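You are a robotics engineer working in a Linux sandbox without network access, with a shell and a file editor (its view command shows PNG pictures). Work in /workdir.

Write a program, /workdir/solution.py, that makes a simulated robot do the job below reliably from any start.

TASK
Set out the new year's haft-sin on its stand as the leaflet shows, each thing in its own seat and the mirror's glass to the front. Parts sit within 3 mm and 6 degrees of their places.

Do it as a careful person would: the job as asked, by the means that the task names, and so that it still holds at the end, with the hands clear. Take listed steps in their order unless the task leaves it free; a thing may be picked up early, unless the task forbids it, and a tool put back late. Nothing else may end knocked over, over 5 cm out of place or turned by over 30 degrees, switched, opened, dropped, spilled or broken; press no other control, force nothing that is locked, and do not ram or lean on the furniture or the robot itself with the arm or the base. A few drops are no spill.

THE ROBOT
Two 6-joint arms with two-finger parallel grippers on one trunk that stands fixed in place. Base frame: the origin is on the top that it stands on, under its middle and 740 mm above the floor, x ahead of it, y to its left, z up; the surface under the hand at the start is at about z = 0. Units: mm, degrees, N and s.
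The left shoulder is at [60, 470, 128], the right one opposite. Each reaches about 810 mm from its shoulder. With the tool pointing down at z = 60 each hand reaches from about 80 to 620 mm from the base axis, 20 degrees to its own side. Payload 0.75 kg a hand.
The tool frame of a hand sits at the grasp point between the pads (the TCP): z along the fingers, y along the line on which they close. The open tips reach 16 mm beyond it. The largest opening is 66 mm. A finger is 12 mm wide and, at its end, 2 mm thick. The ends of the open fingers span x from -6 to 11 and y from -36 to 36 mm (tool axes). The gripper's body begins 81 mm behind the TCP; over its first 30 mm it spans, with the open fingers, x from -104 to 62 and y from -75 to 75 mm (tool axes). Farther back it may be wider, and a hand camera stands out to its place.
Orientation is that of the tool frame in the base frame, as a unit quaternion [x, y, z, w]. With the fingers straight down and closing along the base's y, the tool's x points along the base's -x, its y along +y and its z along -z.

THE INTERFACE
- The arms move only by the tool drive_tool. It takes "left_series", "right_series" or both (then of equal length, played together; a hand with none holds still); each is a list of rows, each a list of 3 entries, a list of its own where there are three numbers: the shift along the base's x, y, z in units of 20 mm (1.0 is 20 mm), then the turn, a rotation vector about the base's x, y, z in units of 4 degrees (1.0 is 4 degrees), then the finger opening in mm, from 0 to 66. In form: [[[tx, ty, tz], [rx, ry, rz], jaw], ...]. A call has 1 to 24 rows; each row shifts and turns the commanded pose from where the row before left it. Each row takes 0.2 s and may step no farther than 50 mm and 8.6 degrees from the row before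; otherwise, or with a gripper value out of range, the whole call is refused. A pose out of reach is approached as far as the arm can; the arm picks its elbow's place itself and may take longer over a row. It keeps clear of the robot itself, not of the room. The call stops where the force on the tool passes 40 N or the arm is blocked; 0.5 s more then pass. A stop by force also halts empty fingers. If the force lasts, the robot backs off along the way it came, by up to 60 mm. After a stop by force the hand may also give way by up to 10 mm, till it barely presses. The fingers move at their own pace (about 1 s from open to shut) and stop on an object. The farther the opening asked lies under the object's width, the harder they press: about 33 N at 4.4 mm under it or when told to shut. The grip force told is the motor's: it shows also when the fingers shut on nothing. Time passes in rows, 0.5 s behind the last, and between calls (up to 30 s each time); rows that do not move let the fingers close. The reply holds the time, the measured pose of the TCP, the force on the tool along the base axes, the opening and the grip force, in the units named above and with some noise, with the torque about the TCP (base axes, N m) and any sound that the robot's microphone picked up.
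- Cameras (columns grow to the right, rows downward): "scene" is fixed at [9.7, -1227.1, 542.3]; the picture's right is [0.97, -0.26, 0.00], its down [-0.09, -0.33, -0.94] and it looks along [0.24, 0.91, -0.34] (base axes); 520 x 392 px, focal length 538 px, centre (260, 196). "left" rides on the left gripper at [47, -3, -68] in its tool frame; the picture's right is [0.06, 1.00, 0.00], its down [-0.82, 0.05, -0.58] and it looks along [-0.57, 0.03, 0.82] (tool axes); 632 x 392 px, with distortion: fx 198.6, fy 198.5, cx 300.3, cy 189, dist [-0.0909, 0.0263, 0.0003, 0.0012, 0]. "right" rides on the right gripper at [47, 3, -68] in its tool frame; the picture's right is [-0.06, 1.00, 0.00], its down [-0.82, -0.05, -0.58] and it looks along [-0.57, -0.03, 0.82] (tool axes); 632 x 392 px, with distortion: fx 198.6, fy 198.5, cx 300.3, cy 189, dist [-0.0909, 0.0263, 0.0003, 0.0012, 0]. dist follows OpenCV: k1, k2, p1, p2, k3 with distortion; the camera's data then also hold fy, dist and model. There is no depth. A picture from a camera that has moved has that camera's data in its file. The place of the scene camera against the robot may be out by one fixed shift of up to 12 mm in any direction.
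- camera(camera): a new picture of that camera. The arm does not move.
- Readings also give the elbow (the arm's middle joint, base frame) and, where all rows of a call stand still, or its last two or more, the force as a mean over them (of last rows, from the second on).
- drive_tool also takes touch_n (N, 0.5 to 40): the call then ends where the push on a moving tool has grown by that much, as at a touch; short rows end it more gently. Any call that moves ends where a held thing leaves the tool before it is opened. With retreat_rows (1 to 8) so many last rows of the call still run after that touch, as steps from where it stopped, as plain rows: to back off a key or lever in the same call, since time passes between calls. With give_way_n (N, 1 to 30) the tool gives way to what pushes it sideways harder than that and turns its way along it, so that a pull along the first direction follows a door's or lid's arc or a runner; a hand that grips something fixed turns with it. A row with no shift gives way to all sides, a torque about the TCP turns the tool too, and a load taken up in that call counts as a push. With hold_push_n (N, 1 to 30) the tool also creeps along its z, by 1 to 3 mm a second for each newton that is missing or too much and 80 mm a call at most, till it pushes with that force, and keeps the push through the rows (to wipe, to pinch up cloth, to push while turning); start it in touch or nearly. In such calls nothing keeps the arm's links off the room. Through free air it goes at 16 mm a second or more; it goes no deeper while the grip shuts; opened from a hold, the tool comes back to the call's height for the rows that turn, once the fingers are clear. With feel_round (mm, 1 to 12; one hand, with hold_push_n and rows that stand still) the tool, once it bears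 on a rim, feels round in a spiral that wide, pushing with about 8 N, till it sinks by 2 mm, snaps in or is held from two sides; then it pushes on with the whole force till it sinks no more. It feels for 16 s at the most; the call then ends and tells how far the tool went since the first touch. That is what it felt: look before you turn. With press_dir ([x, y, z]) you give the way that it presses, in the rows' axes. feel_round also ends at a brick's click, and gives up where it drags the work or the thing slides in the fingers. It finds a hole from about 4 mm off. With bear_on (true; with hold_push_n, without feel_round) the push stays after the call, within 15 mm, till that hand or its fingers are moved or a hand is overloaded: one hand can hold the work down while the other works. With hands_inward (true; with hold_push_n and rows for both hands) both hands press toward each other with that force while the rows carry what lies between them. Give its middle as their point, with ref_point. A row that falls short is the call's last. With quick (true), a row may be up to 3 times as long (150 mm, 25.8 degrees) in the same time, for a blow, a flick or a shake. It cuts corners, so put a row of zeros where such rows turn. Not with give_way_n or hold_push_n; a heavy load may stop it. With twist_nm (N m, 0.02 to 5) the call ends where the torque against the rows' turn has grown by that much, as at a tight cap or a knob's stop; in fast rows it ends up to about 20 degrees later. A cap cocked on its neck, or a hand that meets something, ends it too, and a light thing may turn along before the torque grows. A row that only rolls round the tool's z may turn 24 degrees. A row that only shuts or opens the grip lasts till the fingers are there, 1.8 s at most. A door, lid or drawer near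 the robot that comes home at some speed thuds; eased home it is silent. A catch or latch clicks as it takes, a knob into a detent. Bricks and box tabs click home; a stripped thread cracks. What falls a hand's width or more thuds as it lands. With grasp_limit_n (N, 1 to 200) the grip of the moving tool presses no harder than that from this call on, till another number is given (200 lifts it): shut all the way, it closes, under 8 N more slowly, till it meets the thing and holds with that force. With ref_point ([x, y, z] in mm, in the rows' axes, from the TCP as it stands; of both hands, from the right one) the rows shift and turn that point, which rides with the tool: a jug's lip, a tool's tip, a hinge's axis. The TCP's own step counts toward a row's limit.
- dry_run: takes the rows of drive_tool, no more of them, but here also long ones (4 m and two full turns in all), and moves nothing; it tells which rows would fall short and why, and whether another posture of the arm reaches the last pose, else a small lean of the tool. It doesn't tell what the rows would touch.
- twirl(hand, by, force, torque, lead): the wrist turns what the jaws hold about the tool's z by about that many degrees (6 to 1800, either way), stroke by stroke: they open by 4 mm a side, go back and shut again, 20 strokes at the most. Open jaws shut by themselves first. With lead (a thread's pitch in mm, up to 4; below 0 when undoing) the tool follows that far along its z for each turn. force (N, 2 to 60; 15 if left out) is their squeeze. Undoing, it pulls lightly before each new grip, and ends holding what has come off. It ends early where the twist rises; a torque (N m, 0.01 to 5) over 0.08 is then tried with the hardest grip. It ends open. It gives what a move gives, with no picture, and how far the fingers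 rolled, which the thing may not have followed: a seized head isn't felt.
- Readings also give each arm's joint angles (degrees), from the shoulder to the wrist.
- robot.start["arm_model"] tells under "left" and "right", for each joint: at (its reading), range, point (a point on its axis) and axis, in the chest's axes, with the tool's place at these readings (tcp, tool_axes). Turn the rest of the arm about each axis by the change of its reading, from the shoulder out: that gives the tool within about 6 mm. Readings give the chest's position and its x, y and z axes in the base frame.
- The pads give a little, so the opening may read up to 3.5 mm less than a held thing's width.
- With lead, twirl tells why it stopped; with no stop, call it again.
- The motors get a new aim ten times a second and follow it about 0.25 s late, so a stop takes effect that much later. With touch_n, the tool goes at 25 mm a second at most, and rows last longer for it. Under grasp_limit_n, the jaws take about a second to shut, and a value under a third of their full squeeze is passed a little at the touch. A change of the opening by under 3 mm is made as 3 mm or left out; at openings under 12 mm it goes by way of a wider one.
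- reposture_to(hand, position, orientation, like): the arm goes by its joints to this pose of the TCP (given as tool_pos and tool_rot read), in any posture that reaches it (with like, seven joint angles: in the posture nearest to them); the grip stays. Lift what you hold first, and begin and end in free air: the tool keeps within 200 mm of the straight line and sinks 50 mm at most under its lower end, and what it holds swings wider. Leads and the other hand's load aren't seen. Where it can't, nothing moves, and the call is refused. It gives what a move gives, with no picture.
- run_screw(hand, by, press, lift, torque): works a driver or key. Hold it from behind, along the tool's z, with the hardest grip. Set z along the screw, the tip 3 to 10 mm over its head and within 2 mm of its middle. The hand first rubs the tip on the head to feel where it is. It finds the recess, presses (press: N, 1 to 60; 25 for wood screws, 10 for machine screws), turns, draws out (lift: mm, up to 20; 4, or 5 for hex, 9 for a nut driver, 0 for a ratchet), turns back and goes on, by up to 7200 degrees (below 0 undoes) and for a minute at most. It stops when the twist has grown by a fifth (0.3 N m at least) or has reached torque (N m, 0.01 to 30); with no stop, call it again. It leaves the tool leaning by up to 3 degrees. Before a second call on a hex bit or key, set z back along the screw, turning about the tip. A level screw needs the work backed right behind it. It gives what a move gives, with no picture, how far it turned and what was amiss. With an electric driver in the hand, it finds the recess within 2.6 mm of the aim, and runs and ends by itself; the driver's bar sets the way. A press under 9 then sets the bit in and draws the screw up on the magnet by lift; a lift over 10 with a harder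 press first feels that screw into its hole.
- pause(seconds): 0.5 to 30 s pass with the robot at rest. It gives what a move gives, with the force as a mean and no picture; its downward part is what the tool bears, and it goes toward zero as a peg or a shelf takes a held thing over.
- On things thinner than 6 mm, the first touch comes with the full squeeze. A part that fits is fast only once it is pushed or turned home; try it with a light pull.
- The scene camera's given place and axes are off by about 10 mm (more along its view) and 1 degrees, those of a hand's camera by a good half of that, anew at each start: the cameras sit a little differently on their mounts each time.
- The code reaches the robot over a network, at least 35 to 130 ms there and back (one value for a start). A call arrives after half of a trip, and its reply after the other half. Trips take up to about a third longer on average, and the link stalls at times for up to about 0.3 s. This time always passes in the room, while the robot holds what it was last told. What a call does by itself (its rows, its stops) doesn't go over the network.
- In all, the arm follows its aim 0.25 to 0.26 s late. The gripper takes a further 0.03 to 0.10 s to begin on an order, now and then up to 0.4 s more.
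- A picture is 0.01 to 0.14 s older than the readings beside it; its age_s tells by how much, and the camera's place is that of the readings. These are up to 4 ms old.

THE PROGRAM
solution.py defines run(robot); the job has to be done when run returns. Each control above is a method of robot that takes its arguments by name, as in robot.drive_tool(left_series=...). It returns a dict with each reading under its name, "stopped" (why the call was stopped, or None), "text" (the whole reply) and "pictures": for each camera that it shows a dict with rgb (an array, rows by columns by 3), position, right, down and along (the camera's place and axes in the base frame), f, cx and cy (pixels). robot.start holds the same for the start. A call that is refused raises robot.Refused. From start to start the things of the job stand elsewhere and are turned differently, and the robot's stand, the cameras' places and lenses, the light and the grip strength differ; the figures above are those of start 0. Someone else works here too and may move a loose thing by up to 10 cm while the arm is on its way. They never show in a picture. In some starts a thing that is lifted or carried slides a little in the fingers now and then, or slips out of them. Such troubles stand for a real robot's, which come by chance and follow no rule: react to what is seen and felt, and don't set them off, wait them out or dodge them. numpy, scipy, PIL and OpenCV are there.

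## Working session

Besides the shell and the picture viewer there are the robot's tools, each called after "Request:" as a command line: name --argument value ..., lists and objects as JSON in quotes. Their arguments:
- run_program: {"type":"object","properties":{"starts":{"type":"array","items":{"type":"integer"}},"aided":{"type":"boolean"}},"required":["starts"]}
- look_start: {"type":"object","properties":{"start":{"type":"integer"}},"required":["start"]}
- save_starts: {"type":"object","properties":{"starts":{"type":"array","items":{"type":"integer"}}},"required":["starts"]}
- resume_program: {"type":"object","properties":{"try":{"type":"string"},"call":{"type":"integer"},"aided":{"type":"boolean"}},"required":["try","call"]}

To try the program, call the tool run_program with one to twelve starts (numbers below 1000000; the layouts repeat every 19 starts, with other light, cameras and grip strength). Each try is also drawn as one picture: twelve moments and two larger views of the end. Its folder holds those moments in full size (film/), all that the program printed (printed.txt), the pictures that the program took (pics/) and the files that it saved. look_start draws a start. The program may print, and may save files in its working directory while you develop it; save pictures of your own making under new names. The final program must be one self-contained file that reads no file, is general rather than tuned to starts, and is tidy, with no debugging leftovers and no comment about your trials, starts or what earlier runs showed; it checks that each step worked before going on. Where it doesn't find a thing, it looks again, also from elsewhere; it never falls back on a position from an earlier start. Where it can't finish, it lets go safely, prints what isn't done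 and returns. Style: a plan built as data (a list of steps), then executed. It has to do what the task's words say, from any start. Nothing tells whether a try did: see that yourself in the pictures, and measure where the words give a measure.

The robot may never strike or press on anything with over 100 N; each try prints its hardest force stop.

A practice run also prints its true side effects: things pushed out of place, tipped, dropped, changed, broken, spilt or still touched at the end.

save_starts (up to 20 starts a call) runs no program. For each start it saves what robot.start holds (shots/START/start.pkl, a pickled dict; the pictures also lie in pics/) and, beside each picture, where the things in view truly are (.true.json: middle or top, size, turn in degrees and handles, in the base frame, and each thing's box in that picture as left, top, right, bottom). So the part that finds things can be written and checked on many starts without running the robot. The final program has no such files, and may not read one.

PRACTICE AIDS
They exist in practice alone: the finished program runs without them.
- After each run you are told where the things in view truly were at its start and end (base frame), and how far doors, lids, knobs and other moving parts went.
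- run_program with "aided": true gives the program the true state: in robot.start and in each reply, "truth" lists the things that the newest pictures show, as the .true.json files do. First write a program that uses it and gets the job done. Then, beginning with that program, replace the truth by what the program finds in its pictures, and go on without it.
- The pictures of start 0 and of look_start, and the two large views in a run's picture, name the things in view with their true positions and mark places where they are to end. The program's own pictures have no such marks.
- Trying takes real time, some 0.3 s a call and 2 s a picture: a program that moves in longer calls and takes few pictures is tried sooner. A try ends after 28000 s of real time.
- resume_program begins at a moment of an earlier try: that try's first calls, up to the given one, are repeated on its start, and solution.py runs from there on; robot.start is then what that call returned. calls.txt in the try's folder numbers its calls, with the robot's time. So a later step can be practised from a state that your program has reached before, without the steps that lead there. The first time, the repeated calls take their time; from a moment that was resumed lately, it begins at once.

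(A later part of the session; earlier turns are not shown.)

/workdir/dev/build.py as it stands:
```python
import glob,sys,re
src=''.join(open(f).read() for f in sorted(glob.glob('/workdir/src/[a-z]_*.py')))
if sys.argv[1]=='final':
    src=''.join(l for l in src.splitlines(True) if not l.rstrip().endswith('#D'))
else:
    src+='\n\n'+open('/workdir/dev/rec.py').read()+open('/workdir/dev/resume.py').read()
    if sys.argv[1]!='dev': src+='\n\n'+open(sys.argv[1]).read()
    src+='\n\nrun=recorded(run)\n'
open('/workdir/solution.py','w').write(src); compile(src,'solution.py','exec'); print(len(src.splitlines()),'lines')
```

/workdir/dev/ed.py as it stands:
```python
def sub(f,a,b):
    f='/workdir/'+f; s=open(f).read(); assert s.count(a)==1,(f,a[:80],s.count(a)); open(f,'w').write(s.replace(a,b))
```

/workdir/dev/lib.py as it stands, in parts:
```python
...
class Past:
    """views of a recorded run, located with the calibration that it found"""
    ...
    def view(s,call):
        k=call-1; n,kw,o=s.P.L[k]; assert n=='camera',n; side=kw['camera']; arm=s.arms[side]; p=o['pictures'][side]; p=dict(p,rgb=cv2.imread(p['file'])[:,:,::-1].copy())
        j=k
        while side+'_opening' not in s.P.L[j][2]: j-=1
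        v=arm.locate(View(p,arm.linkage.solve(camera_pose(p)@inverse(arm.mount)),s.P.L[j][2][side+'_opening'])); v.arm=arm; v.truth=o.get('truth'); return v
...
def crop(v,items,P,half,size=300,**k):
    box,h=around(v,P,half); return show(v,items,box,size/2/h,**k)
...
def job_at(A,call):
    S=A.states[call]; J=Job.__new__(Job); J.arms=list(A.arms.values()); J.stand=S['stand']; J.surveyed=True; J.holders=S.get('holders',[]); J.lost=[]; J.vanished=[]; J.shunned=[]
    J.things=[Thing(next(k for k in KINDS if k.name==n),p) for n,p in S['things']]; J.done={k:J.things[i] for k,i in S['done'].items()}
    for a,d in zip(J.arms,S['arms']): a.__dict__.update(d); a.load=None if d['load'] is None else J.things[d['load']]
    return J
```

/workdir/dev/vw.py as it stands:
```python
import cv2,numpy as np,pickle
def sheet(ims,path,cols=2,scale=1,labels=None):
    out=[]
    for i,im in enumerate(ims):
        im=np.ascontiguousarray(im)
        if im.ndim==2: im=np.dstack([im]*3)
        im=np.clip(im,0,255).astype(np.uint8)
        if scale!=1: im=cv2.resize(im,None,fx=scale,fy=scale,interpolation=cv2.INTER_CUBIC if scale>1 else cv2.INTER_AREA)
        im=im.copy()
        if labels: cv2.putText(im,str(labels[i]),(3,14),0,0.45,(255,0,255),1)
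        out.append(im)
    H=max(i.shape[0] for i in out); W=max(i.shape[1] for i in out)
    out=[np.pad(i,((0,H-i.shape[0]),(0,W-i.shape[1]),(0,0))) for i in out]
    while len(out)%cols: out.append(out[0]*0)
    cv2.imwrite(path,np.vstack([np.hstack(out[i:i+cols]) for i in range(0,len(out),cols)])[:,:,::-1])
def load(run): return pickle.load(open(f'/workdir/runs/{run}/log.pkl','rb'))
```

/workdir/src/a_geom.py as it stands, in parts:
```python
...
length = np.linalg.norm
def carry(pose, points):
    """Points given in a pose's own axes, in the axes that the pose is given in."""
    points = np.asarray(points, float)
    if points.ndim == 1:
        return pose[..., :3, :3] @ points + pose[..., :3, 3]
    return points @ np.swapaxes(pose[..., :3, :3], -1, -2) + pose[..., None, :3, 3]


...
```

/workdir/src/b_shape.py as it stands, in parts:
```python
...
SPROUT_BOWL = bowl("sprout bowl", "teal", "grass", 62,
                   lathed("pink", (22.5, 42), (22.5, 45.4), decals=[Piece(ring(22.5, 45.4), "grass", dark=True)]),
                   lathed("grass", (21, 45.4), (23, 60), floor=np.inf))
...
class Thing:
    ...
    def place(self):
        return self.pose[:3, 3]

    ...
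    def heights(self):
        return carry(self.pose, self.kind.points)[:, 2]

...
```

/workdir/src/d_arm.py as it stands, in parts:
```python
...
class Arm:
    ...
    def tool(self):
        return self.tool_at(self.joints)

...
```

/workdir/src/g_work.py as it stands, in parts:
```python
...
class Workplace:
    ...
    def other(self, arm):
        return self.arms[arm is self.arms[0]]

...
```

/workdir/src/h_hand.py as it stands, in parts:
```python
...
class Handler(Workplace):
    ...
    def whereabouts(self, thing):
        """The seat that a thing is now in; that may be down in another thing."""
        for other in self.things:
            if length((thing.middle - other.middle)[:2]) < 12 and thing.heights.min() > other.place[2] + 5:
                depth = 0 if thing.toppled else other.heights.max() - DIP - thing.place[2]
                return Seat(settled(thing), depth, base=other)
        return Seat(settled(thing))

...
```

```bash
cd /workdir/dev; python - <<'EOF'
from ed import sub
sub('src/h_hand.py','''            if length((thing.middle - other.middle)[:2]) < 12 and thing.heights.min() > other.place[2] + 5:
''','''            over = other is not thing and length((thing.middle - other.middle)[:2]) < 12
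            if over and thing.heights.min() > other.place[2] + 5:
''')
EOF
cd ..; awk '/STEP mirror/{f=1} /STEP oleaster/{f=0} f' runs/052_start120/dbg.txt | grep -v -E "line |route|glide|cand |stance" | cut -c1-190 | sed -n '17,200p' | grep -E "drift|aim|caught|felt|down|TROUBLE|check|choose|shut" | head -70; grep -h -A0 "caught" runs/04[0234]*/dbg.txt | wc -l;  grep -h "caught" runs/052*/dbg.txt | wc -l
```

```text
224/394   shut 11.50 33.40
229/407   drift 0.82 108 [-0.33  0.26 -0.05 -0.09 -0.18 -0.01]
230/407   drift 0.92 692 [-0.02  0.3  -0.4  -0.07  0.45  0.02]
230/407   aim [ 2.99 -1.72] up 23.72 tilt 0.46 drop 0.00
233/411   drift 0.74 122 [ 0.49 -0.1   0.38  0.03 -0.22  0.09]
234/411   drift 0.94 657 [-0.33  1.28 -0.64  0.03  0.47  0.03]
234/411   aim [0.92 0.66] up 8.11 tilt 0.74 drop 0.00
238/416   drift 0.75 124 [ 0.21 -0.72  0.52  0.   -0.22  0.17]
239/416   drift 0.94 656 [-0.51  2.14 -0.9   0.08  0.46  0.03]
239/416   aim [-0.58  0.25] up 6.99 tilt 1.05 drop 0.00
240/418   caught 13.64
241/436   felt None ['the right tool went since the first touch: [-1.8, 6.7, -0.5]']
242/436   drift 0.77 120 [-0.14 -0.07  0.38 -0.09 -0.11  0.15]
243/436   drift 0.93 655 [-0.68  3.93 -1.4   0.19  0.64  0.03]
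243/436   down 13.46 seen [-1.29 -0.42 14.15] tilt 4.00
246/439   drift 0.75 129 [ 0.41 -0.5   0.24  0.04 -0.17  0.17]
247/439   drift 0.93 652 [-0.67  4.04 -1.33  0.19  0.64  0.03]
247/439   aim [4.6  3.42] up 2.16 tilt 4.42 drop 0.00
249/442   drift 0.81 114 [-0.58  0.42  0.4  -0.09 -0.14  0.09]
250/442   drift 0.94 667 [-0.62  4.14 -1.27  0.19  0.6   0.03]
250/442   aim [-2.3 -0.7] up 6.66 tilt 1.51 drop 0.00
256/449   drift 0.81 110 [-0.13  0.11  0.14 -0.04 -0.24  0.14]
257/449   drift 0.94 668 [-0.61  4.29 -1.16  0.18  0.63  0.03]
257/449   aim [0.94 0.4 ] up 6.53 tilt 0.24 drop 0.00
265/460   caught 13.46
266/478   felt None ['the right tool went since the first touch: [2.6, -3.6, -0.6]']
267/478   drift 0.83 114 [-0.27  0.62 -0.23 -0.06 -0.23  0.07]
268/478   drift 0.94 661 [-0.46  4.47 -0.76  0.15  0.62  0.01]
268/478   down 12.89 seen [ 3.45  0.35 13.94] tilt 1.30
271/481   drift 0.80 113 [-0.05  0.26  0.06 -0.04 -0.22  0.11]
272/481   drift 0.95 661 [-0.46  4.45 -0.61  0.14  0.59 -0.  ]
272/481   aim [-3.54  1.33] up 3.03 tilt 1.21 drop 0.00
280/490   drift 0.77 111 [-0.05 -0.18  0.35 -0.06 -0.16  0.11]
281/490   drift 0.95 667 [-0.35  4.45 -0.66  0.14  0.6  -0.01]
281/490   aim [-1.91  0.68] up 7.35 tilt 1.20 drop 0.00
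287/497   drift 0.79 110 [-0.35  0.49  0.12 -0.08 -0.16  0.15]
288/497   drift 0.95 665 [-0.37  4.46 -0.53  0.14  0.58 -0.02]
288/497   aim [0.31 0.27] up 7.72 tilt 0.84 drop 0.00
289/500   caught 13.61
290/512   felt None ['the right tool went since the first touch: [4.8, -9.0, 0.1]']
291/512   drift 0.78 111 [-0.16 -0.46 -0.15 -0.05 -0.2   0.17]
292/512   drift 0.94 662 [-0.37  4.45 -0.47  0.15  0.59 -0.03]
292/512   down 13.64 seen [ 0.91  3.12 15.12] tilt 5.69
295/515   drift 0.75 117 [-0.03  0.24 -0.1   0.04 -0.19  0.15]
296/515   drift 0.95 664 [-0.36  4.43 -0.42  0.15  0.59 -0.03]
296/515   aim [ 0.99 -1.32] up 5.14 tilt 6.22 drop 0.00
298/519   drift 0.75 144 [ 0.37 -0.47  0.26  0.05 -0.14  0.14]
299/519   drift 0.94 660 [-0.38  4.41 -0.37  0.15  0.59 -0.04]
299/519   aim [0.35 0.62] up 9.07 tilt 0.47 drop 0.00
305/526   drift 0.76 149 [ 0.13 -0.76  0.54  0.03 -0.13  0.16]
306/526   drift 0.94 660 [-0.37  4.43 -0.36  0.14  0.6  -0.04]
306/526   aim [0.84 0.12] up 9.41 tilt 0.54 drop 0.00
307/529   caught 14.30
308/546   felt None ['the right tool went since the first touch: [2.1, 4.8, -0.6]']
309/546   drift 0.77 149 [ 0.19 -0.75  0.35  0.02 -0.19  0.17]
310/546   drift 0.94 659 [-0.35  4.41 -0.35  0.15  0.61 -0.05]
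310/546   down 13.72 seen [ 0.75  3.14 14.44] tilt 0.72
312/550 TROUBLE the mirror doesn't go into its seat
315/557   aim [5.28 1.97] up 24.60 tilt 0.14 drop 0.00
323/566   aim [-0.94 -1.07] up 10.87 tilt 1.50 drop 0.00
328/571   aim [-0.59  0.09] up 10.24 tilt 1.38 drop 0.00
329/573   caught 14.24
330/590   felt None ['the right tool went since the first touch: [-2.5, -5.5, -0.3]']
331/590   down 13.90 seen [-1.2 -2.3 13.9] tilt 1.15
334/593   aim [11.5   7.24] up 1.08 tilt 1.38 drop 0.00
342/601   aim [-0.88 -0.85] up 11.28 tilt 1.50 drop 0.00
346/605   aim [0.59 0.06] up 10.64 tilt 1.37 drop 0.00
347/607   caught 13.63
348/624   felt None ['the right tool went since the first touch: [3.2, -0.6, -0.7]']
349/624   down 13.01 seen [ 3.09  3.85 13.01] tilt 1.38
77
17
```

```bash
cd /workdir; python dev/build.py dev; rm -rf old/src_053; cp -r src old/src_053
```

```text
2205 lines
```

Request:
run_program --starts '[120,124,125,126,127,128]' --aided true

```text
start 120: the program ran to its end; ended at 1107 s after 608 calls; force stops 0; side effects: none; picture: runs/053_start120/film.png
truly, at the start (base frame, mm): white sumac bowl middle [129.0, -31.0, 21.0], turned 2.0 degrees; small yellow bowl middle [265.0, 380.0, 23.0], turned -90.0 degrees; blue coin bowl middle [356.0, 416.0, 25.0], turned 40.0 degrees; pink pudding bowl middle [312.0, -381.0, 17.0], turned -15.0 degrees; teal sprout bowl middle [117.0, 290.0, 31.0], turned 40.0 degrees; green oleaster bowl middle [355.0, -165.0, 27.0], turned -90.0 degrees; small red apple middle [98.0, 119.0, 20.0], turned -95.0 degrees; garlic bulb middle [412.0, -250.0, 26.0], turned -1.0 degrees; red wooden egg middle [470.0, 375.0, 33.0], turned -90.0 degrees; blue wooden egg middle [322.0, 308.0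, 30.0], turned -84.0 degrees; arched mirror middle [505.0, -225.0, 81.0], turned -90.0 degrees; brass candlestick middle [396.0, 519.0, 34.0], turned -100.0 degrees; red candle middle [510.0, -15.0, 49.0], turned -90.0 degrees; brass candlestick middle [532.0, 86.0, 40.0], turned 105.0 degrees; red candle middle [510.0, -85.0, 49.0], turned -90.0 degrees; haft-sin stand middle [336.0, 60.0, 24.0], turned -90.0 degrees
truly, at the end (base frame, mm): white sumac bowl middle [261.0, 175.0, 36.0], turned 45.0 degrees; small yellow bowl middle [261.0, 98.0, 32.0], turned -119.0 degrees; blue coin bowl middle [261.0, 23.0, 34.0], turned -14.0 degrees; small purple bowl middle [261.0, -55.0, 32.0], turned -115.0 degrees; pink pudding bowl middle [333.0, 135.0, 32.0], turned 82.0 degrees; teal sprout bowl middle [332.0, 61.0, 46.0], turned -16.0 degrees; green oleaster bowl middle [333.0, -15.0, 36.0], turned -80.0 degrees; small red apple middle [261.0, 98.0, 46.0], turned -69.0 degrees; garlic bulb middle [262.0, -54.0, 47.0], turned 35.0 degrees; red wooden egg middle [336.0, 202.0, 53.0], turned -132.0 degrees; blue wooden egg middle [336.0, -82.0, 53.0], turned -125.0 degrees; arched mirror middle [412.0, 60.0, 102.0], turned -90.0 degrees; brass candlestick middle [413.0, -62.0, 67.0], turned -120.0 degrees; red candle middle [412.0, 182.0, 127.0], turned -95.0 degrees; brass candlestick middle [412.0, 182.0, 67.0], turned 97.0 degrees; red candle middle [413.0, -62.0, 127.0], turned -78.0 degrees
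blue egg: the blue egg isn't where it was
The haft-sin is set out.

start 124: the program ran to its end; ended at 1521 s after 780 calls; force stops 0; side effects: none; picture: runs/053_start124/film.png
truly, at the start (base frame, mm): white sumac bowl middle [151.0, -86.0, 21.0], turned -131.0 degrees; blue coin bowl middle [483.0, 555.0, 19.0], turned 136.0 degrees; small purple bowl middle [319.0, -309.0, 17.0], turned 20.0 degrees; pink pudding bowl middle [424.0, -235.0, 23.0], turned 109.0 degrees; teal sprout bowl middle [382.0, 421.0, 37.0], turned 44.0 degrees; green oleaster bowl middle [282.0, -112.0, 27.0], turned -32.0 degrees; garlic bulb middle [446.0, -113.0, 26.0], turned 44.0 degrees; red wooden egg middle [261.0, 401.0, 30.0], turned 120.0 degrees; blue wooden egg middle [357.0, 321.0, 30.0], turned -25.0 degrees; arched mirror middle [505.0, -175.0, 81.0], turned -90.0 degrees; brass candlestick middle [525.0, 301.0, 40.0], turned -23.0 degrees; red candle middle [510.0, 35.0, 49.0], turned -90.0 degrees; brass candlestick middle [501.0, 356.0, 40.0], turned 100.0 degrees; red candle middle [510.0, -35.0, 49.0], turned -90.0 degrees; haft-sin stand middle [336.0, 110.0, 24.0], turned -90.0 degrees; cream tray middle [380.0, 110.0, 12.0], turned -90.0 degrees
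truly, at the end (base frame, mm): white sumac bowl middle [262.0, 224.0, 36.0], turned -87.0 degrees; small yellow bowl middle [262.0, 146.0, 32.0], turned 138.0 degrees; blue coin bowl middle [261.0, 71.0, 34.0], turned -44.0 degrees; small purple bowl middle [263.0, -4.0, 32.0], turned -6.0 degrees; pink pudding bowl middle [332.0, 185.0, 32.0], turned 148.0 degrees; teal sprout bowl middle [331.0, 109.0, 46.0], turned 32.0 degrees; green oleaster bowl middle [332.0, 34.0, 36.0], turned -17.0 degrees; small red apple middle [262.0, 149.0, 46.0], turned -150.0 degrees; garlic bulb middle [263.0, -3.0, 47.0], turned 62.0 degrees; red wooden egg middle [336.0, 251.0, 53.0], turned 80.0 degrees; blue wooden egg middle [336.0, -33.0, 53.0], turned -12.0 degrees; arched mirror middle [411.0, 109.0, 102.0], turned -90.0 degrees; brass candlestick middle [412.0, 231.0, 67.0], turned -4.0 degrees; red candle middle [412.0, 231.0, 127.0], turned -84.0 degrees; brass candlestick middle [412.0, -14.0, 67.0], turned 70.0 degrees; red candle middle [412.0, -14.0, 127.0], turned -102.0 degrees
sprout bowl: the sprout bowl doesn't sit right
sprout bowl: the sprout bowl doesn't go into its seat
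sprout bowl: the sprout bowl isn't where it was
yellow bowl: the yellow bowl isn't where it was
apple: the apple doesn't sit right
The haft-sin is set out.

start 125: the program ran to its end; ended at 993 s after 559 calls; force stops 0; side effects: none; picture: runs/053_start125/film.png
truly, at the start (base frame, mm): white sumac bowl middle [133.0, -192.0, 21.0], turned 78.0 degrees; small yellow bowl middle [233.0, 306.0, 23.0], turned -122.0 degrees; blue coin bowl middle [285.0, 426.0, 19.0], turned 40.0 degrees; small purple bowl middle [345.0, -305.0, 23.0], turned 108.0 degrees; pink pudding bowl middle [427.0, -328.0, 23.0], turned 12.0 degrees; teal sprout bowl middle [179.0, 124.0, 31.0], turned -88.0 degrees; green oleaster bowl middle [355.0, -215.0, 27.0], turned -90.0 degrees; small red apple middle [504.0, 410.0, 20.0], turned 103.0 degrees; garlic bulb middle [433.0, -237.0, 26.0], turned 97.0 degrees; red wooden egg middle [326.0, 325.0, 30.0], turned 76.0 degrees; blue wooden egg middle [497.0, 78.0, 30.0], turned -145.0 degrees; arched mirror middle [505.0, -275.0, 81.0], turned -90.0 degrees; brass candlestick middle [506.0, -1.0, 40.0], turned 35.0 degrees; red candle middle [510.0, -65.0, 49.0], turned -90.0 degrees; brass candlestick middle [304.0, 266.0, 40.0], turned 176.0 degrees; red candle middle [510.0, -135.0, 49.0], turned -90.0 degrees
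truly, at the end (base frame, mm): white sumac bowl middle [262.0, 123.0, 36.0], turned 109.0 degrees; small yellow bowl middle [262.0, 49.0, 32.0], turned -173.0 degrees; blue coin bowl middle [261.0, -27.0, 34.0], turned 85.0 degrees; small purple bowl middle [262.0, -105.0, 32.0], turned 98.0 degrees; pink pudding bowl middle [331.0, 85.0, 32.0], turned 20.0 degrees; teal sprout bowl middle [333.0, 11.0, 46.0], turned -128.0 degrees; green oleaster bowl middle [331.0, -66.0, 36.0], turned 20.0 degrees; small red apple middle [261.0, 49.0, 46.0], turned 134.0 degrees; garlic bulb middle [262.0, -105.0, 47.0], turned 127.0 degrees; red wooden egg middle [336.0, 152.0, 53.0], turned 57.0 degrees; blue wooden egg middle [336.0, -132.0, 53.0], turned 131.0 degrees; arched mirror middle [412.0, 10.0, 102.0], turned -90.0 degrees; brass candlestick middle [413.0, 132.0, 67.0], turned 8.0 degrees; red candle middle [413.0, 132.0, 127.0], turned -118.0 degrees; brass candlestick middle [413.0, -113.0, 67.0], turned 97.0 degrees; red candle middle [413.0, -113.0, 127.0], turned -89.0 degrees
left candle: the left arm has no clear way
left candle: right arm: stopped in row 3 (right hand): the held thing left the tool; the commanded pose is now the measured one
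The haft-sin is set out.

start 126: the program ran to its end; ended at 1090 s after 592 calls; force stops 0; side effects: none; picture: runs/053_start126/film.png
truly, at the start (base frame, mm): white sumac bowl middle [265.0, -215.0, 27.0], turned -90.0 degrees; small yellow bowl middle [279.0, 465.0, 17.0], turned -7.0 degrees; blue coin bowl middle [531.0, 238.0, 25.0], turned 133.0 degrees; small purple bowl middle [295.0, -437.0, 17.0], turned 146.0 degrees; pink pudding bowl middle [417.0, -449.0, 17.0], turned 152.0 degrees; teal sprout bowl middle [140.0, 129.0, 31.0], turned -32.0 degrees; green oleaster bowl middle [114.0, -33.0, 21.0], turned 75.0 degrees; small red apple middle [309.0, 268.0, 26.0], turned 173.0 degrees; garlic bulb middle [449.0, -231.0, 26.0], turned 178.0 degrees; red wooden egg middle [470.0, 325.0, 33.0], turned -90.0 degrees; blue wooden egg middle [373.0, 270.0, 30.0], turned 50.0 degrees; arched mirror middle [505.0, -275.0, 81.0], turned -90.0 degrees; brass candlestick middle [392.0, 365.0, 40.0], turned -93.0 degrees; red candle middle [510.0, -65.0, 49.0], turned -90.0 degrees; brass candlestick middle [507.0, 3.0, 40.0], turned 18.0 degrees; red candle middle [510.0, -135.0, 49.0], turned -90.0 degrees
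truly, at the end (base frame, mm): white sumac bowl middle [262.0, 125.0, 36.0], turned -141.0 degrees; small yellow bowl middle [263.0, 49.0, 32.0], turned -49.0 degrees; blue coin bowl middle [263.0, -29.0, 34.0], turned 104.0 degrees; small purple bowl middle [262.0, -105.0, 32.0], turned 164.0 degrees; pink pudding bowl middle [332.0, 86.0, 32.0], turned 170.0 degrees; teal sprout bowl middle [331.0, 11.0, 46.0], turned -48.0 degrees; green oleaster bowl middle [331.0, -66.0, 36.0], turned 153.0 degrees; small red apple middle [263.0, 48.0, 46.0], turned 151.0 degrees; garlic bulb middle [262.0, -104.0, 47.0], turned -153.0 degrees; red wooden egg middle [336.0, 152.0, 53.0], turned -136.0 degrees; blue wooden egg middle [336.0, -132.0, 53.0], turned -16.0 degrees; arched mirror middle [412.0, 10.0, 102.0], turned -90.0 degrees; brass candlestick middle [412.0, -113.0, 67.0], turned 169.0 degrees; red candle middle [412.0, 132.0, 127.0], turned -57.0 degrees; brass candlestick middle [412.0, 132.0, 67.0], turned 34.0 degrees
The haft-sin is set out.

start 127: the program ran to its end; ended at 1142 s after 636 calls; force stops 0; side effects: none; picture: runs/053_start127/film.png
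truly, at the start (base frame, mm): white sumac bowl middle [174.0, -340.0, 21.0], turned 16.0 degrees; small yellow bowl middle [312.0, 466.0, 17.0], turned 12.0 degrees; blue coin bowl middle [355.0, 330.0, 25.0], turned -90.0 degrees; small purple bowl middle [272.0, -256.0, 23.0], turned -10.0 degrees; pink pudding bowl middle [132.0, -182.0, 17.0], turned 147.0 degrees; teal sprout bowl middle [260.0, 286.0, 37.0], turned 95.0 degrees; green oleaster bowl middle [441.0, -229.0, 27.0], turned -110.0 degrees; small red apple middle [151.0, 211.0, 20.0], turned -177.0 degrees; garlic bulb middle [502.0, 25.0, 26.0], turned 122.0 degrees; red wooden egg middle [470.0, 325.0, 33.0], turned -90.0 degrees; blue wooden egg middle [440.0, 245.0, 33.0], turned -90.0 degrees; arched mirror middle [505.0, -275.0, 81.0], turned -90.0 degrees; brass candlestick middle [529.0, 182.0, 40.0], turned -73.0 degrees; red candle middle [510.0, -65.0, 49.0], turned -90.0 degrees; brass candlestick middle [527.0, 273.0, 40.0], turned 46.0 degrees; red candle middle [510.0, -135.0, 49.0], turned -90.0 degrees
truly, at the end (base frame, mm): white sumac bowl middle [263.0, 125.0, 36.0], turned -113.0 degrees; small yellow bowl middle [261.0, 49.0, 32.0], turned -50.0 degrees; blue coin bowl middle [263.0, -29.0, 34.0], turned -79.0 degrees; small purple bowl middle [261.0, -105.0, 32.0], turned -38.0 degrees; pink pudding bowl middle [331.0, 86.0, 32.0], turned 173.0 degrees; teal sprout bowl middle [332.0, 9.0, 46.0], turned 138.0 degrees; green oleaster bowl middle [332.0, -66.0, 36.0], turned 2.0 degrees; small red apple middle [262.0, 48.0, 46.0], turned -167.0 degrees; garlic bulb middle [262.0, -105.0, 47.0], turned -8.0 degrees; red wooden egg middle [336.0, 152.0, 53.0], turned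 -131.0 degrees; blue wooden egg middle [336.0, -132.0, 53.0], turned -168.0 degrees; arched mirror middle [412.0, 10.0, 102.0], turned -90.0 degrees; brass candlestick middle [412.0, 132.0, 67.0], turned -83.0 degrees; red candle middle [412.0, 132.0, 127.0], turned -112.0 degrees; brass candlestick middle [413.0, -112.0, 67.0], turned -12.0 degrees; red candle middle [413.0, -112.0, 127.0], turned -72.0 degrees
garlic: the garlic isn't where it was
The haft-sin is set out.

start 128: the program ran to its end; ended at 1077 s after 594 calls; force stops 0; side effects: none; picture: runs/053_start128/film.png
truly, at the start (base frame, mm): white sumac bowl middle [235.0, -266.0, 27.0], turned 79.0 degrees; small yellow bowl middle [231.0, 301.0, 23.0], turned 94.0 degrees; blue coin bowl middle [247.0, 437.0, 19.0], turned 65.0 degrees; small purple bowl middle [43.0, -313.0, 17.0], turned -59.0 degrees; pink pudding bowl middle [383.0, -433.0, 17.0], turned -20.0 degrees; teal sprout bowl middle [380.0, 464.0, 31.0], turned 139.0 degrees; green oleaster bowl middle [320.0, -206.0, 27.0], turned -11.0 degrees; small red apple middle [523.0, 155.0, 26.0], turned 122.0 degrees; garlic bulb middle [422.0, -298.0, 26.0], turned -112.0 degrees; red wooden egg middle [496.0, 270.0, 30.0], turned -112.0 degrees; blue wooden egg middle [378.0, 301.0, 30.0], turned -69.0 degrees; arched mirror middle [505.0, -275.0, 81.0], turned -90.0 degrees; brass candlestick middle [283.0, 219.0, 40.0], turned -48.0 degrees; red candle middle [510.0, -65.0, 49.0], turned -90.0 degrees; brass candlestick middle [509.0, -9.0, 40.0], turned -88.0 degrees; red candle middle [510.0, -135.0, 49.0], turned -90.0 degrees
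truly, at the end (base frame, mm): white sumac bowl middle [263.0, 125.0, 36.0], turned 142.0 degrees; small yellow bowl middle [261.0, 49.0, 32.0], turned 32.0 degrees; blue coin bowl middle [262.0, -27.0, 34.0], turned 75.0 degrees; small purple bowl middle [262.0, -104.0, 32.0], turned -132.0 degrees; pink pudding bowl middle [333.0, 87.0, 32.0], turned 89.0 degrees; teal sprout bowl middle [333.0, 9.0, 46.0], turned 127.0 degrees; green oleaster bowl middle [333.0, -65.0, 36.0], turned 123.0 degrees; small red apple middle [262.0, 47.0, 46.0], turned 73.0 degrees; garlic bulb middle [263.0, -103.0, 47.0], turned -72.0 degrees; red wooden egg middle [336.0, 152.0, 53.0], turned -130.0 degrees; blue wooden egg middle [336.0, -132.0, 53.0], turned -138.0 degrees; arched mirror middle [412.0, 10.0, 102.0], turned -90.0 degrees; brass candlestick middle [411.0, 133.0, 67.0], turned -40.0 degrees; red candle middle [411.0, 133.0, 127.0], turned -100.0 degrees; brass candlestick middle [413.0, -111.0, 67.0], turned -106.0 degrees; red candle middle [413.0, -111.0, 127.0], turned -90.0 degrees
oleaster bowl: right arm: the oleaster bowl has slipped out
The haft-sin is set out.
```

```bash
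cd /workdir; awk '/STEP sprout/{f=1} /STEP pudding/{f=0} f' runs/053_start124/dbg.txt | grep -v -E "line |route|glide|cand |stance" | cut -c1-170 | head -90
```

```text
275/451 STEP sprout bowl True
275/451 choose sprout bowl left 0.93 direct True lean 10.00 [330.8  109.03  15.2 ] [0. 0. 1.]
279/463   watch sprout bowl 1.00 119 0.71 [0.07 0.37 0.1  0.19 1.71 1.04] [378.96 420.41   5.7 ] T 382,421,6 t0
281/465   watch sprout bowl 1.00 102 0.70 [ 0.35 -0.24  0.76  0.08 -2.05  0.55] [380.28 420.2    6.44] T 382,421,6 t0
283/469   shut 56.10 26.40
285/472   load 1.00 102 95/161 [ 1.07  0.21  1.17  0.76  7.09 -0.58] [ 5.59  0.21 14.7 ] T 379,420,43 t0
289/486   drift 0.94 489 [ 0.73 -0.4   0.36  0.   -0.17  0.1 ]
289/486   load 0.76 203 172/171 [ 0.08  0.06 -0.01 -0.18 -0.11 -0.01] [ 5.67  0.26 14.69] T 331,112,43 t7
289/486   aim [ 3.91 -5.92] up 24.98 tilt 0.27 drop 0.00
293/491   drift 0.83 421 [ 0.67  0.06  0.17  0.09 -0.1   0.12]
293/491   load 0.74 200 171/170 [ 0.01 -0.02  0.02  0.09  0.03 -0.05] [ 5.69  0.24 14.71] T 332,109,26 t8
293/491   aim [0.52 0.01] up 8.34 tilt 0.99 drop 0.00
294/494   caught 5.95
295/511   felt None ['the left tool went since the first touch: [4.0, 6.4, -4.4]']
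296/511   drift 0.72 344 [ 0.48 -0.37  0.43  0.   -0.11  0.08]
296/511   load 0.59 157 140/141 [-0.53  0.01  0.51  0.1  -0.1   0.05] [ 5.16  0.25 15.21] T 336,116,8 t15
296/511   down 1.33 seen [-6.62 -1.08  0.54] tilt 0.43
299/514   drift 0.79 405 [ 0.24 -0.38  0.49  0.05 -0.07  0.07]
299/514   load 0.62 165 141/141 [ 0.01  0.02 -0.09 -0.06  0.15 -0.03] [ 5.16  0.27 15.13] T 336,116,17 t15
299/514   aim [-2.59 -7.2 ] up 2.49 tilt 1.19 drop 0.00
303/518   drift 0.84 428 [ 0.56 -0.17  0.33  0.05 -0.12  0.05]
303/518   load 0.59 156 138/139 [-0.01  0.01  0.03  0.03 -0.18  0.03] [ 5.15  0.28 15.16] T 333,108,24 t16
303/518   aim [0.38 0.87] up 9.66 tilt 1.32 drop 0.00
310/526   drift 0.84 430 [ 0.47 -0.35  0.48  0.03 -0.09  0.08]
310/526   load 0.59 155 138/139 [ 0.01 -0.01 -0.01 -0.02  0.08 -0.01] [ 5.16  0.28 15.15] T 333,109,24 t15
310/526   aim [-0.02 -0.28] up 10.24 tilt 1.24 drop 0.00
313/532   caught 4.10
314/549   felt None ['the left tool went since the first touch: [4.1, 5.2, -3.6]']
315/549   drift 0.73 350 [ 0.37 -0.52  0.42  0.01 -0.13  0.06]
315/549   load 0.69 183 73/70 [-0.87 -0.13  0.41  0.02 -0.25  0.03] [ 4.29  0.15 15.56] T 337,115,4 t24
315/549   down 0.61 seen [-6.56 -0.05  0.21] tilt 0.64
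318/552   drift 0.80 414 [ 0.54 -0.43  0.38  0.03 -0.12  0.14]
318/552   load 0.71 188 74/76 [-0.03  0.01 -0.   -0.01 -0.14 -0.05] [ 4.26  0.16 15.56] T 334,114,12 t24
318/552   aim [-0.66 -4.26] up 1.26 tilt 1.50 drop 0.00
321/555   drift 0.85 435 [ 0.32 -0.36  0.45  0.06 -0.08  0.14]
321/555   load 0.67 183 73/74 [ 0.01 -0.04 -0.38 -0.02  0.25 -0.03] [ 4.27  0.12 15.18] T 333,109,20 t25
321/555   aim [ 0.38 -0.08] up 9.69 tilt 1.12 drop 0.00
324/561   caught 3.77
325/578   felt None ['the left tool went since the first touch: [2.7, 8.4, -2.5]']
326/578   drift 0.72 355 [ 0.26 -0.71  0.47  0.04 -0.16  0.01]
326/578   load 0.51 138 50/55 [ 0.18 -0.02  0.21  0.12 -0.17  0.08] [ 4.44  0.1  15.39] T 335,118,2 t33
326/578   down 1.19 seen [-8.61 -2.21  0.98] tilt 0.95
329/581   drift 0.78 448 [ 0.   -0.38  0.2   0.11 -0.03  0.03]
329/581   load 0.55 154 55/57 [ 0.03  0.08 -1.08 -0.04  0.41  0.03] [ 4.47  0.18 14.3 ] T 330,124,10 t33
329/581   aim [  3.18 -14.93] up 3.48 tilt 1.69 drop 0.00
337/590   drift 0.84 426 [ 0.34 -0.64  0.44  0.05 -0.1   0.14]
337/590   load 0.47 136 54/54 [-0.15  0.02 -0.84  0.06  1.09 -0.02] [ 4.32  0.2  13.46] T 332,109,14 t34
337/590   aim [ 1.18 -0.77] up 8.28 tilt 1.14 drop 0.00
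342/596   drift 0.79 390 [ 0.15 -0.33  0.35  0.1  -0.04  0.05]
342/596   load 0.55 154 53/56 [ 0.14 -0.03  0.82 -0.08 -1.01  0.04] [ 4.46  0.17 14.28] T 334,108,15 t35
342/596   aim [-0.33  1.2 ] up 8.67 tilt 1.81 drop 0.00
346/603   caught 4.43
347/620   felt None ['the left tool went since the first touch: [2.1, 2.8, -1.5]']
348/620   drift 0.71 363 [ 0.26 -0.67  0.41  0.02 -0.09  0.16]
348/620   load 0.51 149 63/70 [-0.05 -0.01 -0.66  0.1   1.01 -0.02] [ 4.42  0.16 13.62] T 335,113,3 t31
348/620   down 2.88 seen [-4.44 -0.64  3.48] tilt 1.69
352/626   drift 0.97 622 [-0.   -0.43  0.17  0.04 -0.12  0.09]
352/626   check 0.50 64 25/62 [ 2.03  1.5  -0.02 -0.09  0.06  0.37] [ 3.25  3.53  3.95  6.48 -6.37  0.54] T 336,114,2 t34
355/632   drift 0.99 534 [-0.21 -0.33 -0.06  0.03 -0.09  0.05]
355/632   check 0.40 114 54/95 [ 2.17  1.46  0.06 -0.14  0.07  0.45] [ 3.07  4.43  4.81 -3.9  -8.49  0.95] T 336,114,2 t34
357/636   drift 0.95 596 [-0.15 -0.01 -0.04  0.04 -0.07  0.09]
357/636   check 0.32 150 66/132 [ 1.54 -1.46  0.2   0.2   0.09  0.17] [ 2.91  4.09  4.89 -7.07 -8.09 -0.04] T 336,114,2 t34
357/636 TROUBLE the sprout bowl doesn't sit right
357/636 choose sprout bowl left 1.62 direct True lean 10.00 [330.8  109.03  15.2 ] [0. 0. 1.]
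359/642   watch sprout bowl 0.93 79 0.62 [ 0.5  -0.31 -1.14 -0.    0.   -1.54] [338.47 108.91  19.5 ] T 336,114,2 t34
361/643   watch sprout bowl 0.85 78 0.61 [-0.08 -0.4   0.39  0.01  0.01 -0.5 ] [338.36 108.48  19.88] T 336,114,2 t34
363/647   shut 56.50 26.90
365/650   load 0.46 65 37/74 [ 1.21 -0.04  1.07  6.67  9.08  0.61] [ 4.38 -0.04 12.94] T 336,115,38 t34
367/653   drift 0.94 538 [ 0.2  -0.64  0.32  0.03 -0.16  0.13]
367/653   load 0.68 86 35/69 [ 1.52 -0.03  1.83  3.84 10.76  0.37] [ 4.79  0.43 12.51] T 333,111,29 t35
367/653   aim [ 2.66 -5.49] up 22.87 tilt 0.29 drop 0.00
369/655   drift 0.85 465 [ 0.07 -0.68  0.23  0.01 -0.07  0.19]
369/655   load 0.44 61 37/66 [ 0.29 -0.38 -0.96  5.4   3.9   0.14] [ 3.82  0.16 11.91] T 333,109,14 t35
369/655   aim [0.55 0.15] up 9.90 tilt 1.22 drop 0.00
370/658   caught 6.54
371/675   felt None ['the left tool went since the first touch: [-3.7, 3.3, 0.3]']
372/675   drift 0.82 464 [-0.05 -0.9   0.11  0.07 -0.14  0.07]
372/675   load 0.60 84 61/97 [ 1.29  0.15  1.28  0.22 10.3   0.09] [ 4.47  0.47 12.01] T 329,114,10 t25
372/675   down 6.59 seen [-0.17 -5.    7.04] tilt 0.56
375/677   drift 0.82 491 [-0.16 -0.88  0.34  0.07 -0.15  0.02]
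375/677   load 0.61 89 58/89 [0.65 0.19 0.62 2.22 5.52 0.23] [ 3.98  0.42 11.05] T 326,117,12 t28
375/677   aim [ 6.59 -7.92] up 4.42 tilt 1.04 drop 0.00
377/679   drift 0.83 455 [-0.14 -0.83  0.35  0.03 -0.1   0.14]
377/679   load 0.48 67 50/86 [ 0.4  -0.09  1.32  2.43  4.24 -0.01] [ 3.87  0.41 10.87] T 333,108,17 t27
377/679   aim [-0.55 -2.29] up 9.28 tilt 4.15 drop 0.00
379/681   drift 0.84 406 [ 0.13 -0.92  0.31  0.06 -0.11  0.08]
379/681   load 0.58 152 84/88 [ 0.   -0.01 -0.13  0.08  0.2  -0.06] [ 3.87  0.4  10.74] T 333,108,15 t30
379/681   aim [-0.07  0.01] up 9.21 tilt 0.96 drop 0.00
382/687   caught 5.19
383/704   felt None ['the left tool went since the first touch: [0.9, 2.3, -1.1]']
```

```bash
cd /workdir; awk '/STEP left candle T/{f=1} /STEP right candle T/{f=0} f' runs/053_start125/dbg.txt | grep -v -E "line |glide|cand |drift" | cut -c1-190 | head -60; grep "check" runs/053_start126/dbg.txt | tail -16 | cut -c1-170
```

```text
165/300 STEP left candle True
165/300 choose candle left 10.39 direct True lean 40.00 [413.89 126.11  85.26] [0. 0. 1.]
165/300   route right 12.58 [ 28.58 160.72] [ 417. -115.  145.] [ 417. -115.  145.] [ 280. -450.  260.] [ 280. -450.  260.]
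166/306   stance [4.69] [52.57 51.37 42.65 -7.37 45.59  1.32]
166/306   route left -inf [160.68  24.57]
166/306 TROUBLE the left arm has no clear way
166/306 choose candle right 10.96 direct True lean 45.00 [413.89 126.11  85.26] [0. 0. 1.]
166/306   stance [1.39] [ 51.15  34.36  74.44 -42.61  50.86  76.17]
166/306   route right 8.44 [163.38  24.44] [ 283. -451.  260.] [ 283. -451.  260.] [505. -72. 174.] [505. -72. 152.]
169/313   watch candle 0.62 52 0.53 [-1.7   1.41  1.29 -0.01  0.26  0.21] [509.4  -70.29  24.78] T 510,-65,6 t0
169/313   hunt candle 116 1.00 60 118.57 [511.02 -70.32  49.39] [0. 0. 1.] T 510,-65,6 t0
169/313   stance [1.38] [ 51.37  34.2   74.46 -42.53  50.96  76.04]
171/317   watch candle 0.70 74 0.48 [-0.97  0.1  -0.76  0.05 -0.   -0.21] [508.43 -70.13  24.02] T 510,-65,6 t0
171/317   hunt candle 158 0.96 81 164.05 [510.22 -70.22  49.74] [0. 0. 1.] T 510,-65,6 t0
171/317   hunt candle 157 0.98 82 164.45 [510.41 -70.24  49.63] [0. 0. 1.] T 510,-65,6 t0
173/325 TROUBLE right arm: stopped in row 3 (right hand): the held thing left the tool; the commanded pose is now the measured one
175/328 choose candle left 15.07 direct True lean 40.00 [413.89 126.11  85.26] [0. 0. 1.]
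176/329   route right 1.56 [ 18.09 161.02] [505. -67. 149.] [505. -67. 149.] [ 280. -450.  260.] [ 280. -450.  260.]
178/335   stance [4.36] [52.68 50.35 44.48 -7.49 44.78  1.51]
178/335   route left 8.59 [160.68  24.59] [280. 450. 261.] [280. 450. 261.] [498. -58. 153.] [505. -67. 153.]
181/343   watch candle 0.65 43 0.59 [ 1.22 -0.46 -1.05  0.02 -0.09 -0.17] [509.76 -70.56  22.97] T 509,-65,6 t0
181/343   hunt candle 95 1.00 49 102.23 [511.49 -72.52  51.43] [-0.   -0.01  1.  ] T 509,-65,6 t0
181/343   hunt candle 97 1.00 49 100.63 [510.16 -71.    53.88] [-0. -0.  1.] T 509,-65,6 t0
181/343   stance [4.46] [52.58 50.76 43.9  -7.25 44.94  1.13]
183/348   watch candle 0.65 59 0.56 [ 0.19 -0.17  0.01  0.08 -0.06 -0.  ] [510.02 -70.65  22.98] T 509,-65,6 t0
183/348   hunt candle 141 0.97 69 149.78 [510.72 -71.5   52.59] [-0.   -0.01  1.  ] T 509,-65,6 t0
183/348   hunt candle 141 0.97 69 149.78 [510.74 -71.53  52.55] [-0.   -0.01  1.  ] T 509,-65,6 t0
185/357   shut 11.20 14.80
187/359   load 0.78 82 72/82 [ 0.24  0.4  -0.23  0.07  0.12 -0.06] [2.1  0.4  9.35] T 510,-65,42 t0
187/359   stance [0.81] [ 37.86   7.18 104.23  27.37  38.45 -54.46]
187/359   route left 2.22 [35.77 23.5 ] [507. -67. 133.] [497. -55. 155.] [412. 130. 199.] [412. 130. 199.]
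189/364   load 0.78 83 75/92 [ 8.55  0.01 10.6   0.05 -1.05 -0.07] [10.65  0.41 19.94] T 413,133,108 t0
189/364   base 0.81 22 [ 0.16  0.12  0.    0.    0.01 -0.  ]
189/364   aim [ 0.22 -1.8 ] up 12.05 tilt 0.86 drop 0.00
197/373   load 0.89 97 90/88 [-0.1  -0.05  0.02  0.    0.08 -0.01] [10.55  0.36 19.97] T 411,132,102 t0
197/373   base 0.64 27 [ 0.29 -0.04  0.02  0.    0.01 -0.01]
197/373   aim [ 2.11 -1.39] up 6.32 tilt 0.76 drop 0.00
201/377   load 0.94 101 93/93 [ 0.17 -0.    0.14 -0.03 -0.04  0.02] [10.72  0.36 20.11] T 412,131,104 t1
201/377   base 0.69 22 [0.34 0.16 0.01 0.   0.   0.  ]
201/377   aim [0.75 0.11] up 7.73 tilt 1.12 drop 0.00
205/383   load 0.97 76 70/71 [ 0.02 -0.08 -0.18 -0.02  0.13  0.02] [10.74  0.28 19.93] T 414,131,84 t2
205/383   base 0.86 54 [0.49 0.01 0.11 0.   0.02 0.  ]
205/383   down 1.32 seen [-0.52  0.97  0.97] tilt 1.02
209/388   check 0.98 60 57/58 [ 0.12  0.72 -0.09  0.02  0.06  0.12] [0.04 0.95 0.08 0.11 0.09 0.02] T 413,132,84 t0
590/1079   check 0.82 106 88/89 [ 0.6   0.9   0.34 -0.08 -0.1   0.34] [ 0.92  0.99  0.08 -0.1  -0.17 -0.01] T 412,132,33 t0
590/1079   check 0.70 100 89/89 [ 0.57 -0.2   0.76  0.06 -0.15 -0.03] [-0.26 -0.2   1.37  0.02  0.17 -0.1 ] T 412,-113,33 t0
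590/1079   check 0.95 120 107/108 [-0.5   0.44 -0.02 -0.01 -0.03 -0.05] [-0.72  0.32  0.09 -0.21  0.21 -0.02] T 412,132,84 t0
590/1079   check 0.97 137 122/123 [-1.01  0.04  0.34  0.06  0.15  0.05] [-1.2   0.05  0.49  0.11  0.23 -0.02] T 412,-113,84 t0
590/1079   check 0.82 405 285/288 [-0.5   0.27 -0.27 -0.06  0.19 -0.77] [-0.62  0.27 -0.3  -0.08  0.28 -0.94] T 412,10,27 t0
590/1079   check 0.85 488 351/351 [-1.28  0.09  1.15  0.11 -0.52  1.13] [-1.49 -0.08  1.56 -0.27 -0.89  1.04] T 331,-66,15 t0
590/1079   check 0.71 364 269/267 [-0.82  1.11  0.32 -0.48 -0.02  0.2 ] [-0.83  1.1   0.63 -0.54 -0.51 -0.06] T 331,11,15 t0
590/1079   check 0.88 445 342/344 [-0.06 -0.    0.14  0.7  -0.3  -0.21] [-0.02  0.19  0.18  1.57 -0.5  -0.19] T 332,86,15 t0
590/1079   check 0.89 215 153/160 [ 0.19 -0.34  0.6   0.28 -0.03  0.  ] [-0.52  0.72  1.31  2.58 -0.59  0.06] T 336,-132,28 t1
590/1079   check 0.96 211 153/159 [ 0.36  0.48  0.84 -0.31  0.11 -0.  ] [-0.41 -0.73  1.55 -2.26 -0.01 -0.12] T 336,152,28 t1
590/1079   check 0.87 325 263/263 [-0.51 -1.28  0.35 -0.58 -0.36 -0.02] [-0.42 -1.5   0.04 -2.12 -1.09 -0.12] T 262,-105,15 t0
590/1079   check 0.83 610 476/469 [ 0.46 -1.2   0.69 -0.27 -0.37 -0.21] [ 0.22 -1.06  1.04 -1.    0.64 -0.04] T 263,-29,15 t0
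590/1079   check 0.91 369 260/269 [ 0.53  0.51 -0.07  0.52 -0.07 -0.12] [ 0.69  0.55  0.09  0.86 -0.59 -0.54] T 263,49,15 t0
590/1079   check 0.90 482 374/372 [-0.48  0.61  0.38  0.19 -0.33 -0.25] [-0.46  0.62  0.38  0.17 -0.44 -0.15] T 262,125,15 t0
590/1079   check 0.95 71 61/63 [ 0.3  -0.1   0.49 -0.01  0.08  0.09] [0.14 0.08 0.73 0.09 0.09 0.36] T 262,-104,27 t0
590/1079   check 0.81 200 146/152 [ 0.36 -0.26  0.56  0.29 -0.3   0.16] [-0.28 -0.69  1.33  0.36 -0.03 -0.05] T 263,48,27 t0
```

View /workdir/runs/053_start126/film.png

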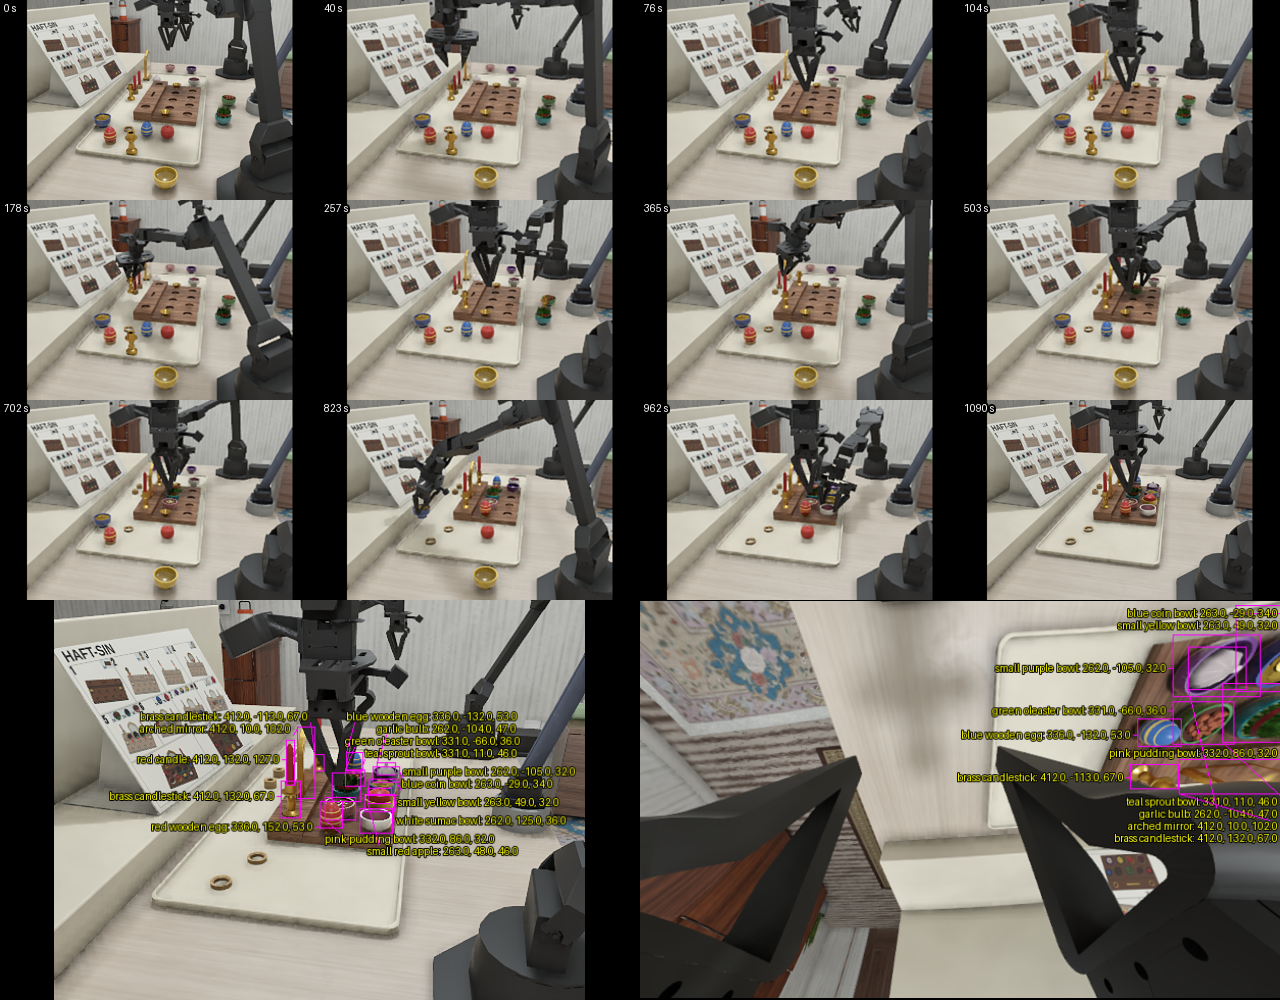

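```bash
cd /workdir; awk '/STEP left candle T/{exit} 1' runs/053_start125/dbg.txt | grep -E "candle |neighbour" | cut -c1-190 | tail -22; echo; grep -c "sprout bowl doesn't" runs/0[2345]*/printed.txt | grep -v ":0"
```

```text
78/118     cand candle [ 510.   -141.08    5.25] 0.81 0.83 0.82 85
78/118     cand candle [510.67 -70.68   4.65] 0.80 0.80 0.82 92
78/118     cand candle [319.92 321.25   3.03] 0.61 0.56 0.48 38
78/118     cand candle [498.85 415.1    4.07] 0.58 0.47 0.32 26
78/118   found candle [ 510.   -141.08    5.25] 0.68
78/118   found candle [510.67 -70.68   4.65] 0.66
103/195   neighbour candle [510.67 -70.68   4.65] T 510,-65,6 t0
103/195   hunt candle 38 0.83 29 30.43 [510.53 -70.04  66.9 ] [ 0.   -0.01  1.  ] T 510,-65,6 t0
103/195   hunt candle 42 0.91 30 35.23 [511.21 -71.68  68.49] [-0.  0.  1.] T 510,-65,6 t0

runs/053_start124/printed.txt:2
```

```bash
cd /workdir/dev; cat > t_m.py <<'EOF'
from lib import *
ims=[]
A=Past('053_start124')
for c in (281,285,289,296,303,315,326,342):
    v=A.view(c); J=job_at(A,c); th=next(t for t in J.things if t.kind is SPROUT_BOWL); arm=J.arms[0]
    v=A.view(c)
    pose=v.tool@arm.grip if arm.load else th.pose
    ims.append(crop(v,[(th.kind.shape,pose)],carry(pose,Z*35),45,size=330))
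sheet(ims,'../v/a.png',4)
EOF
python t_m.py
```

```text
(no output)
```

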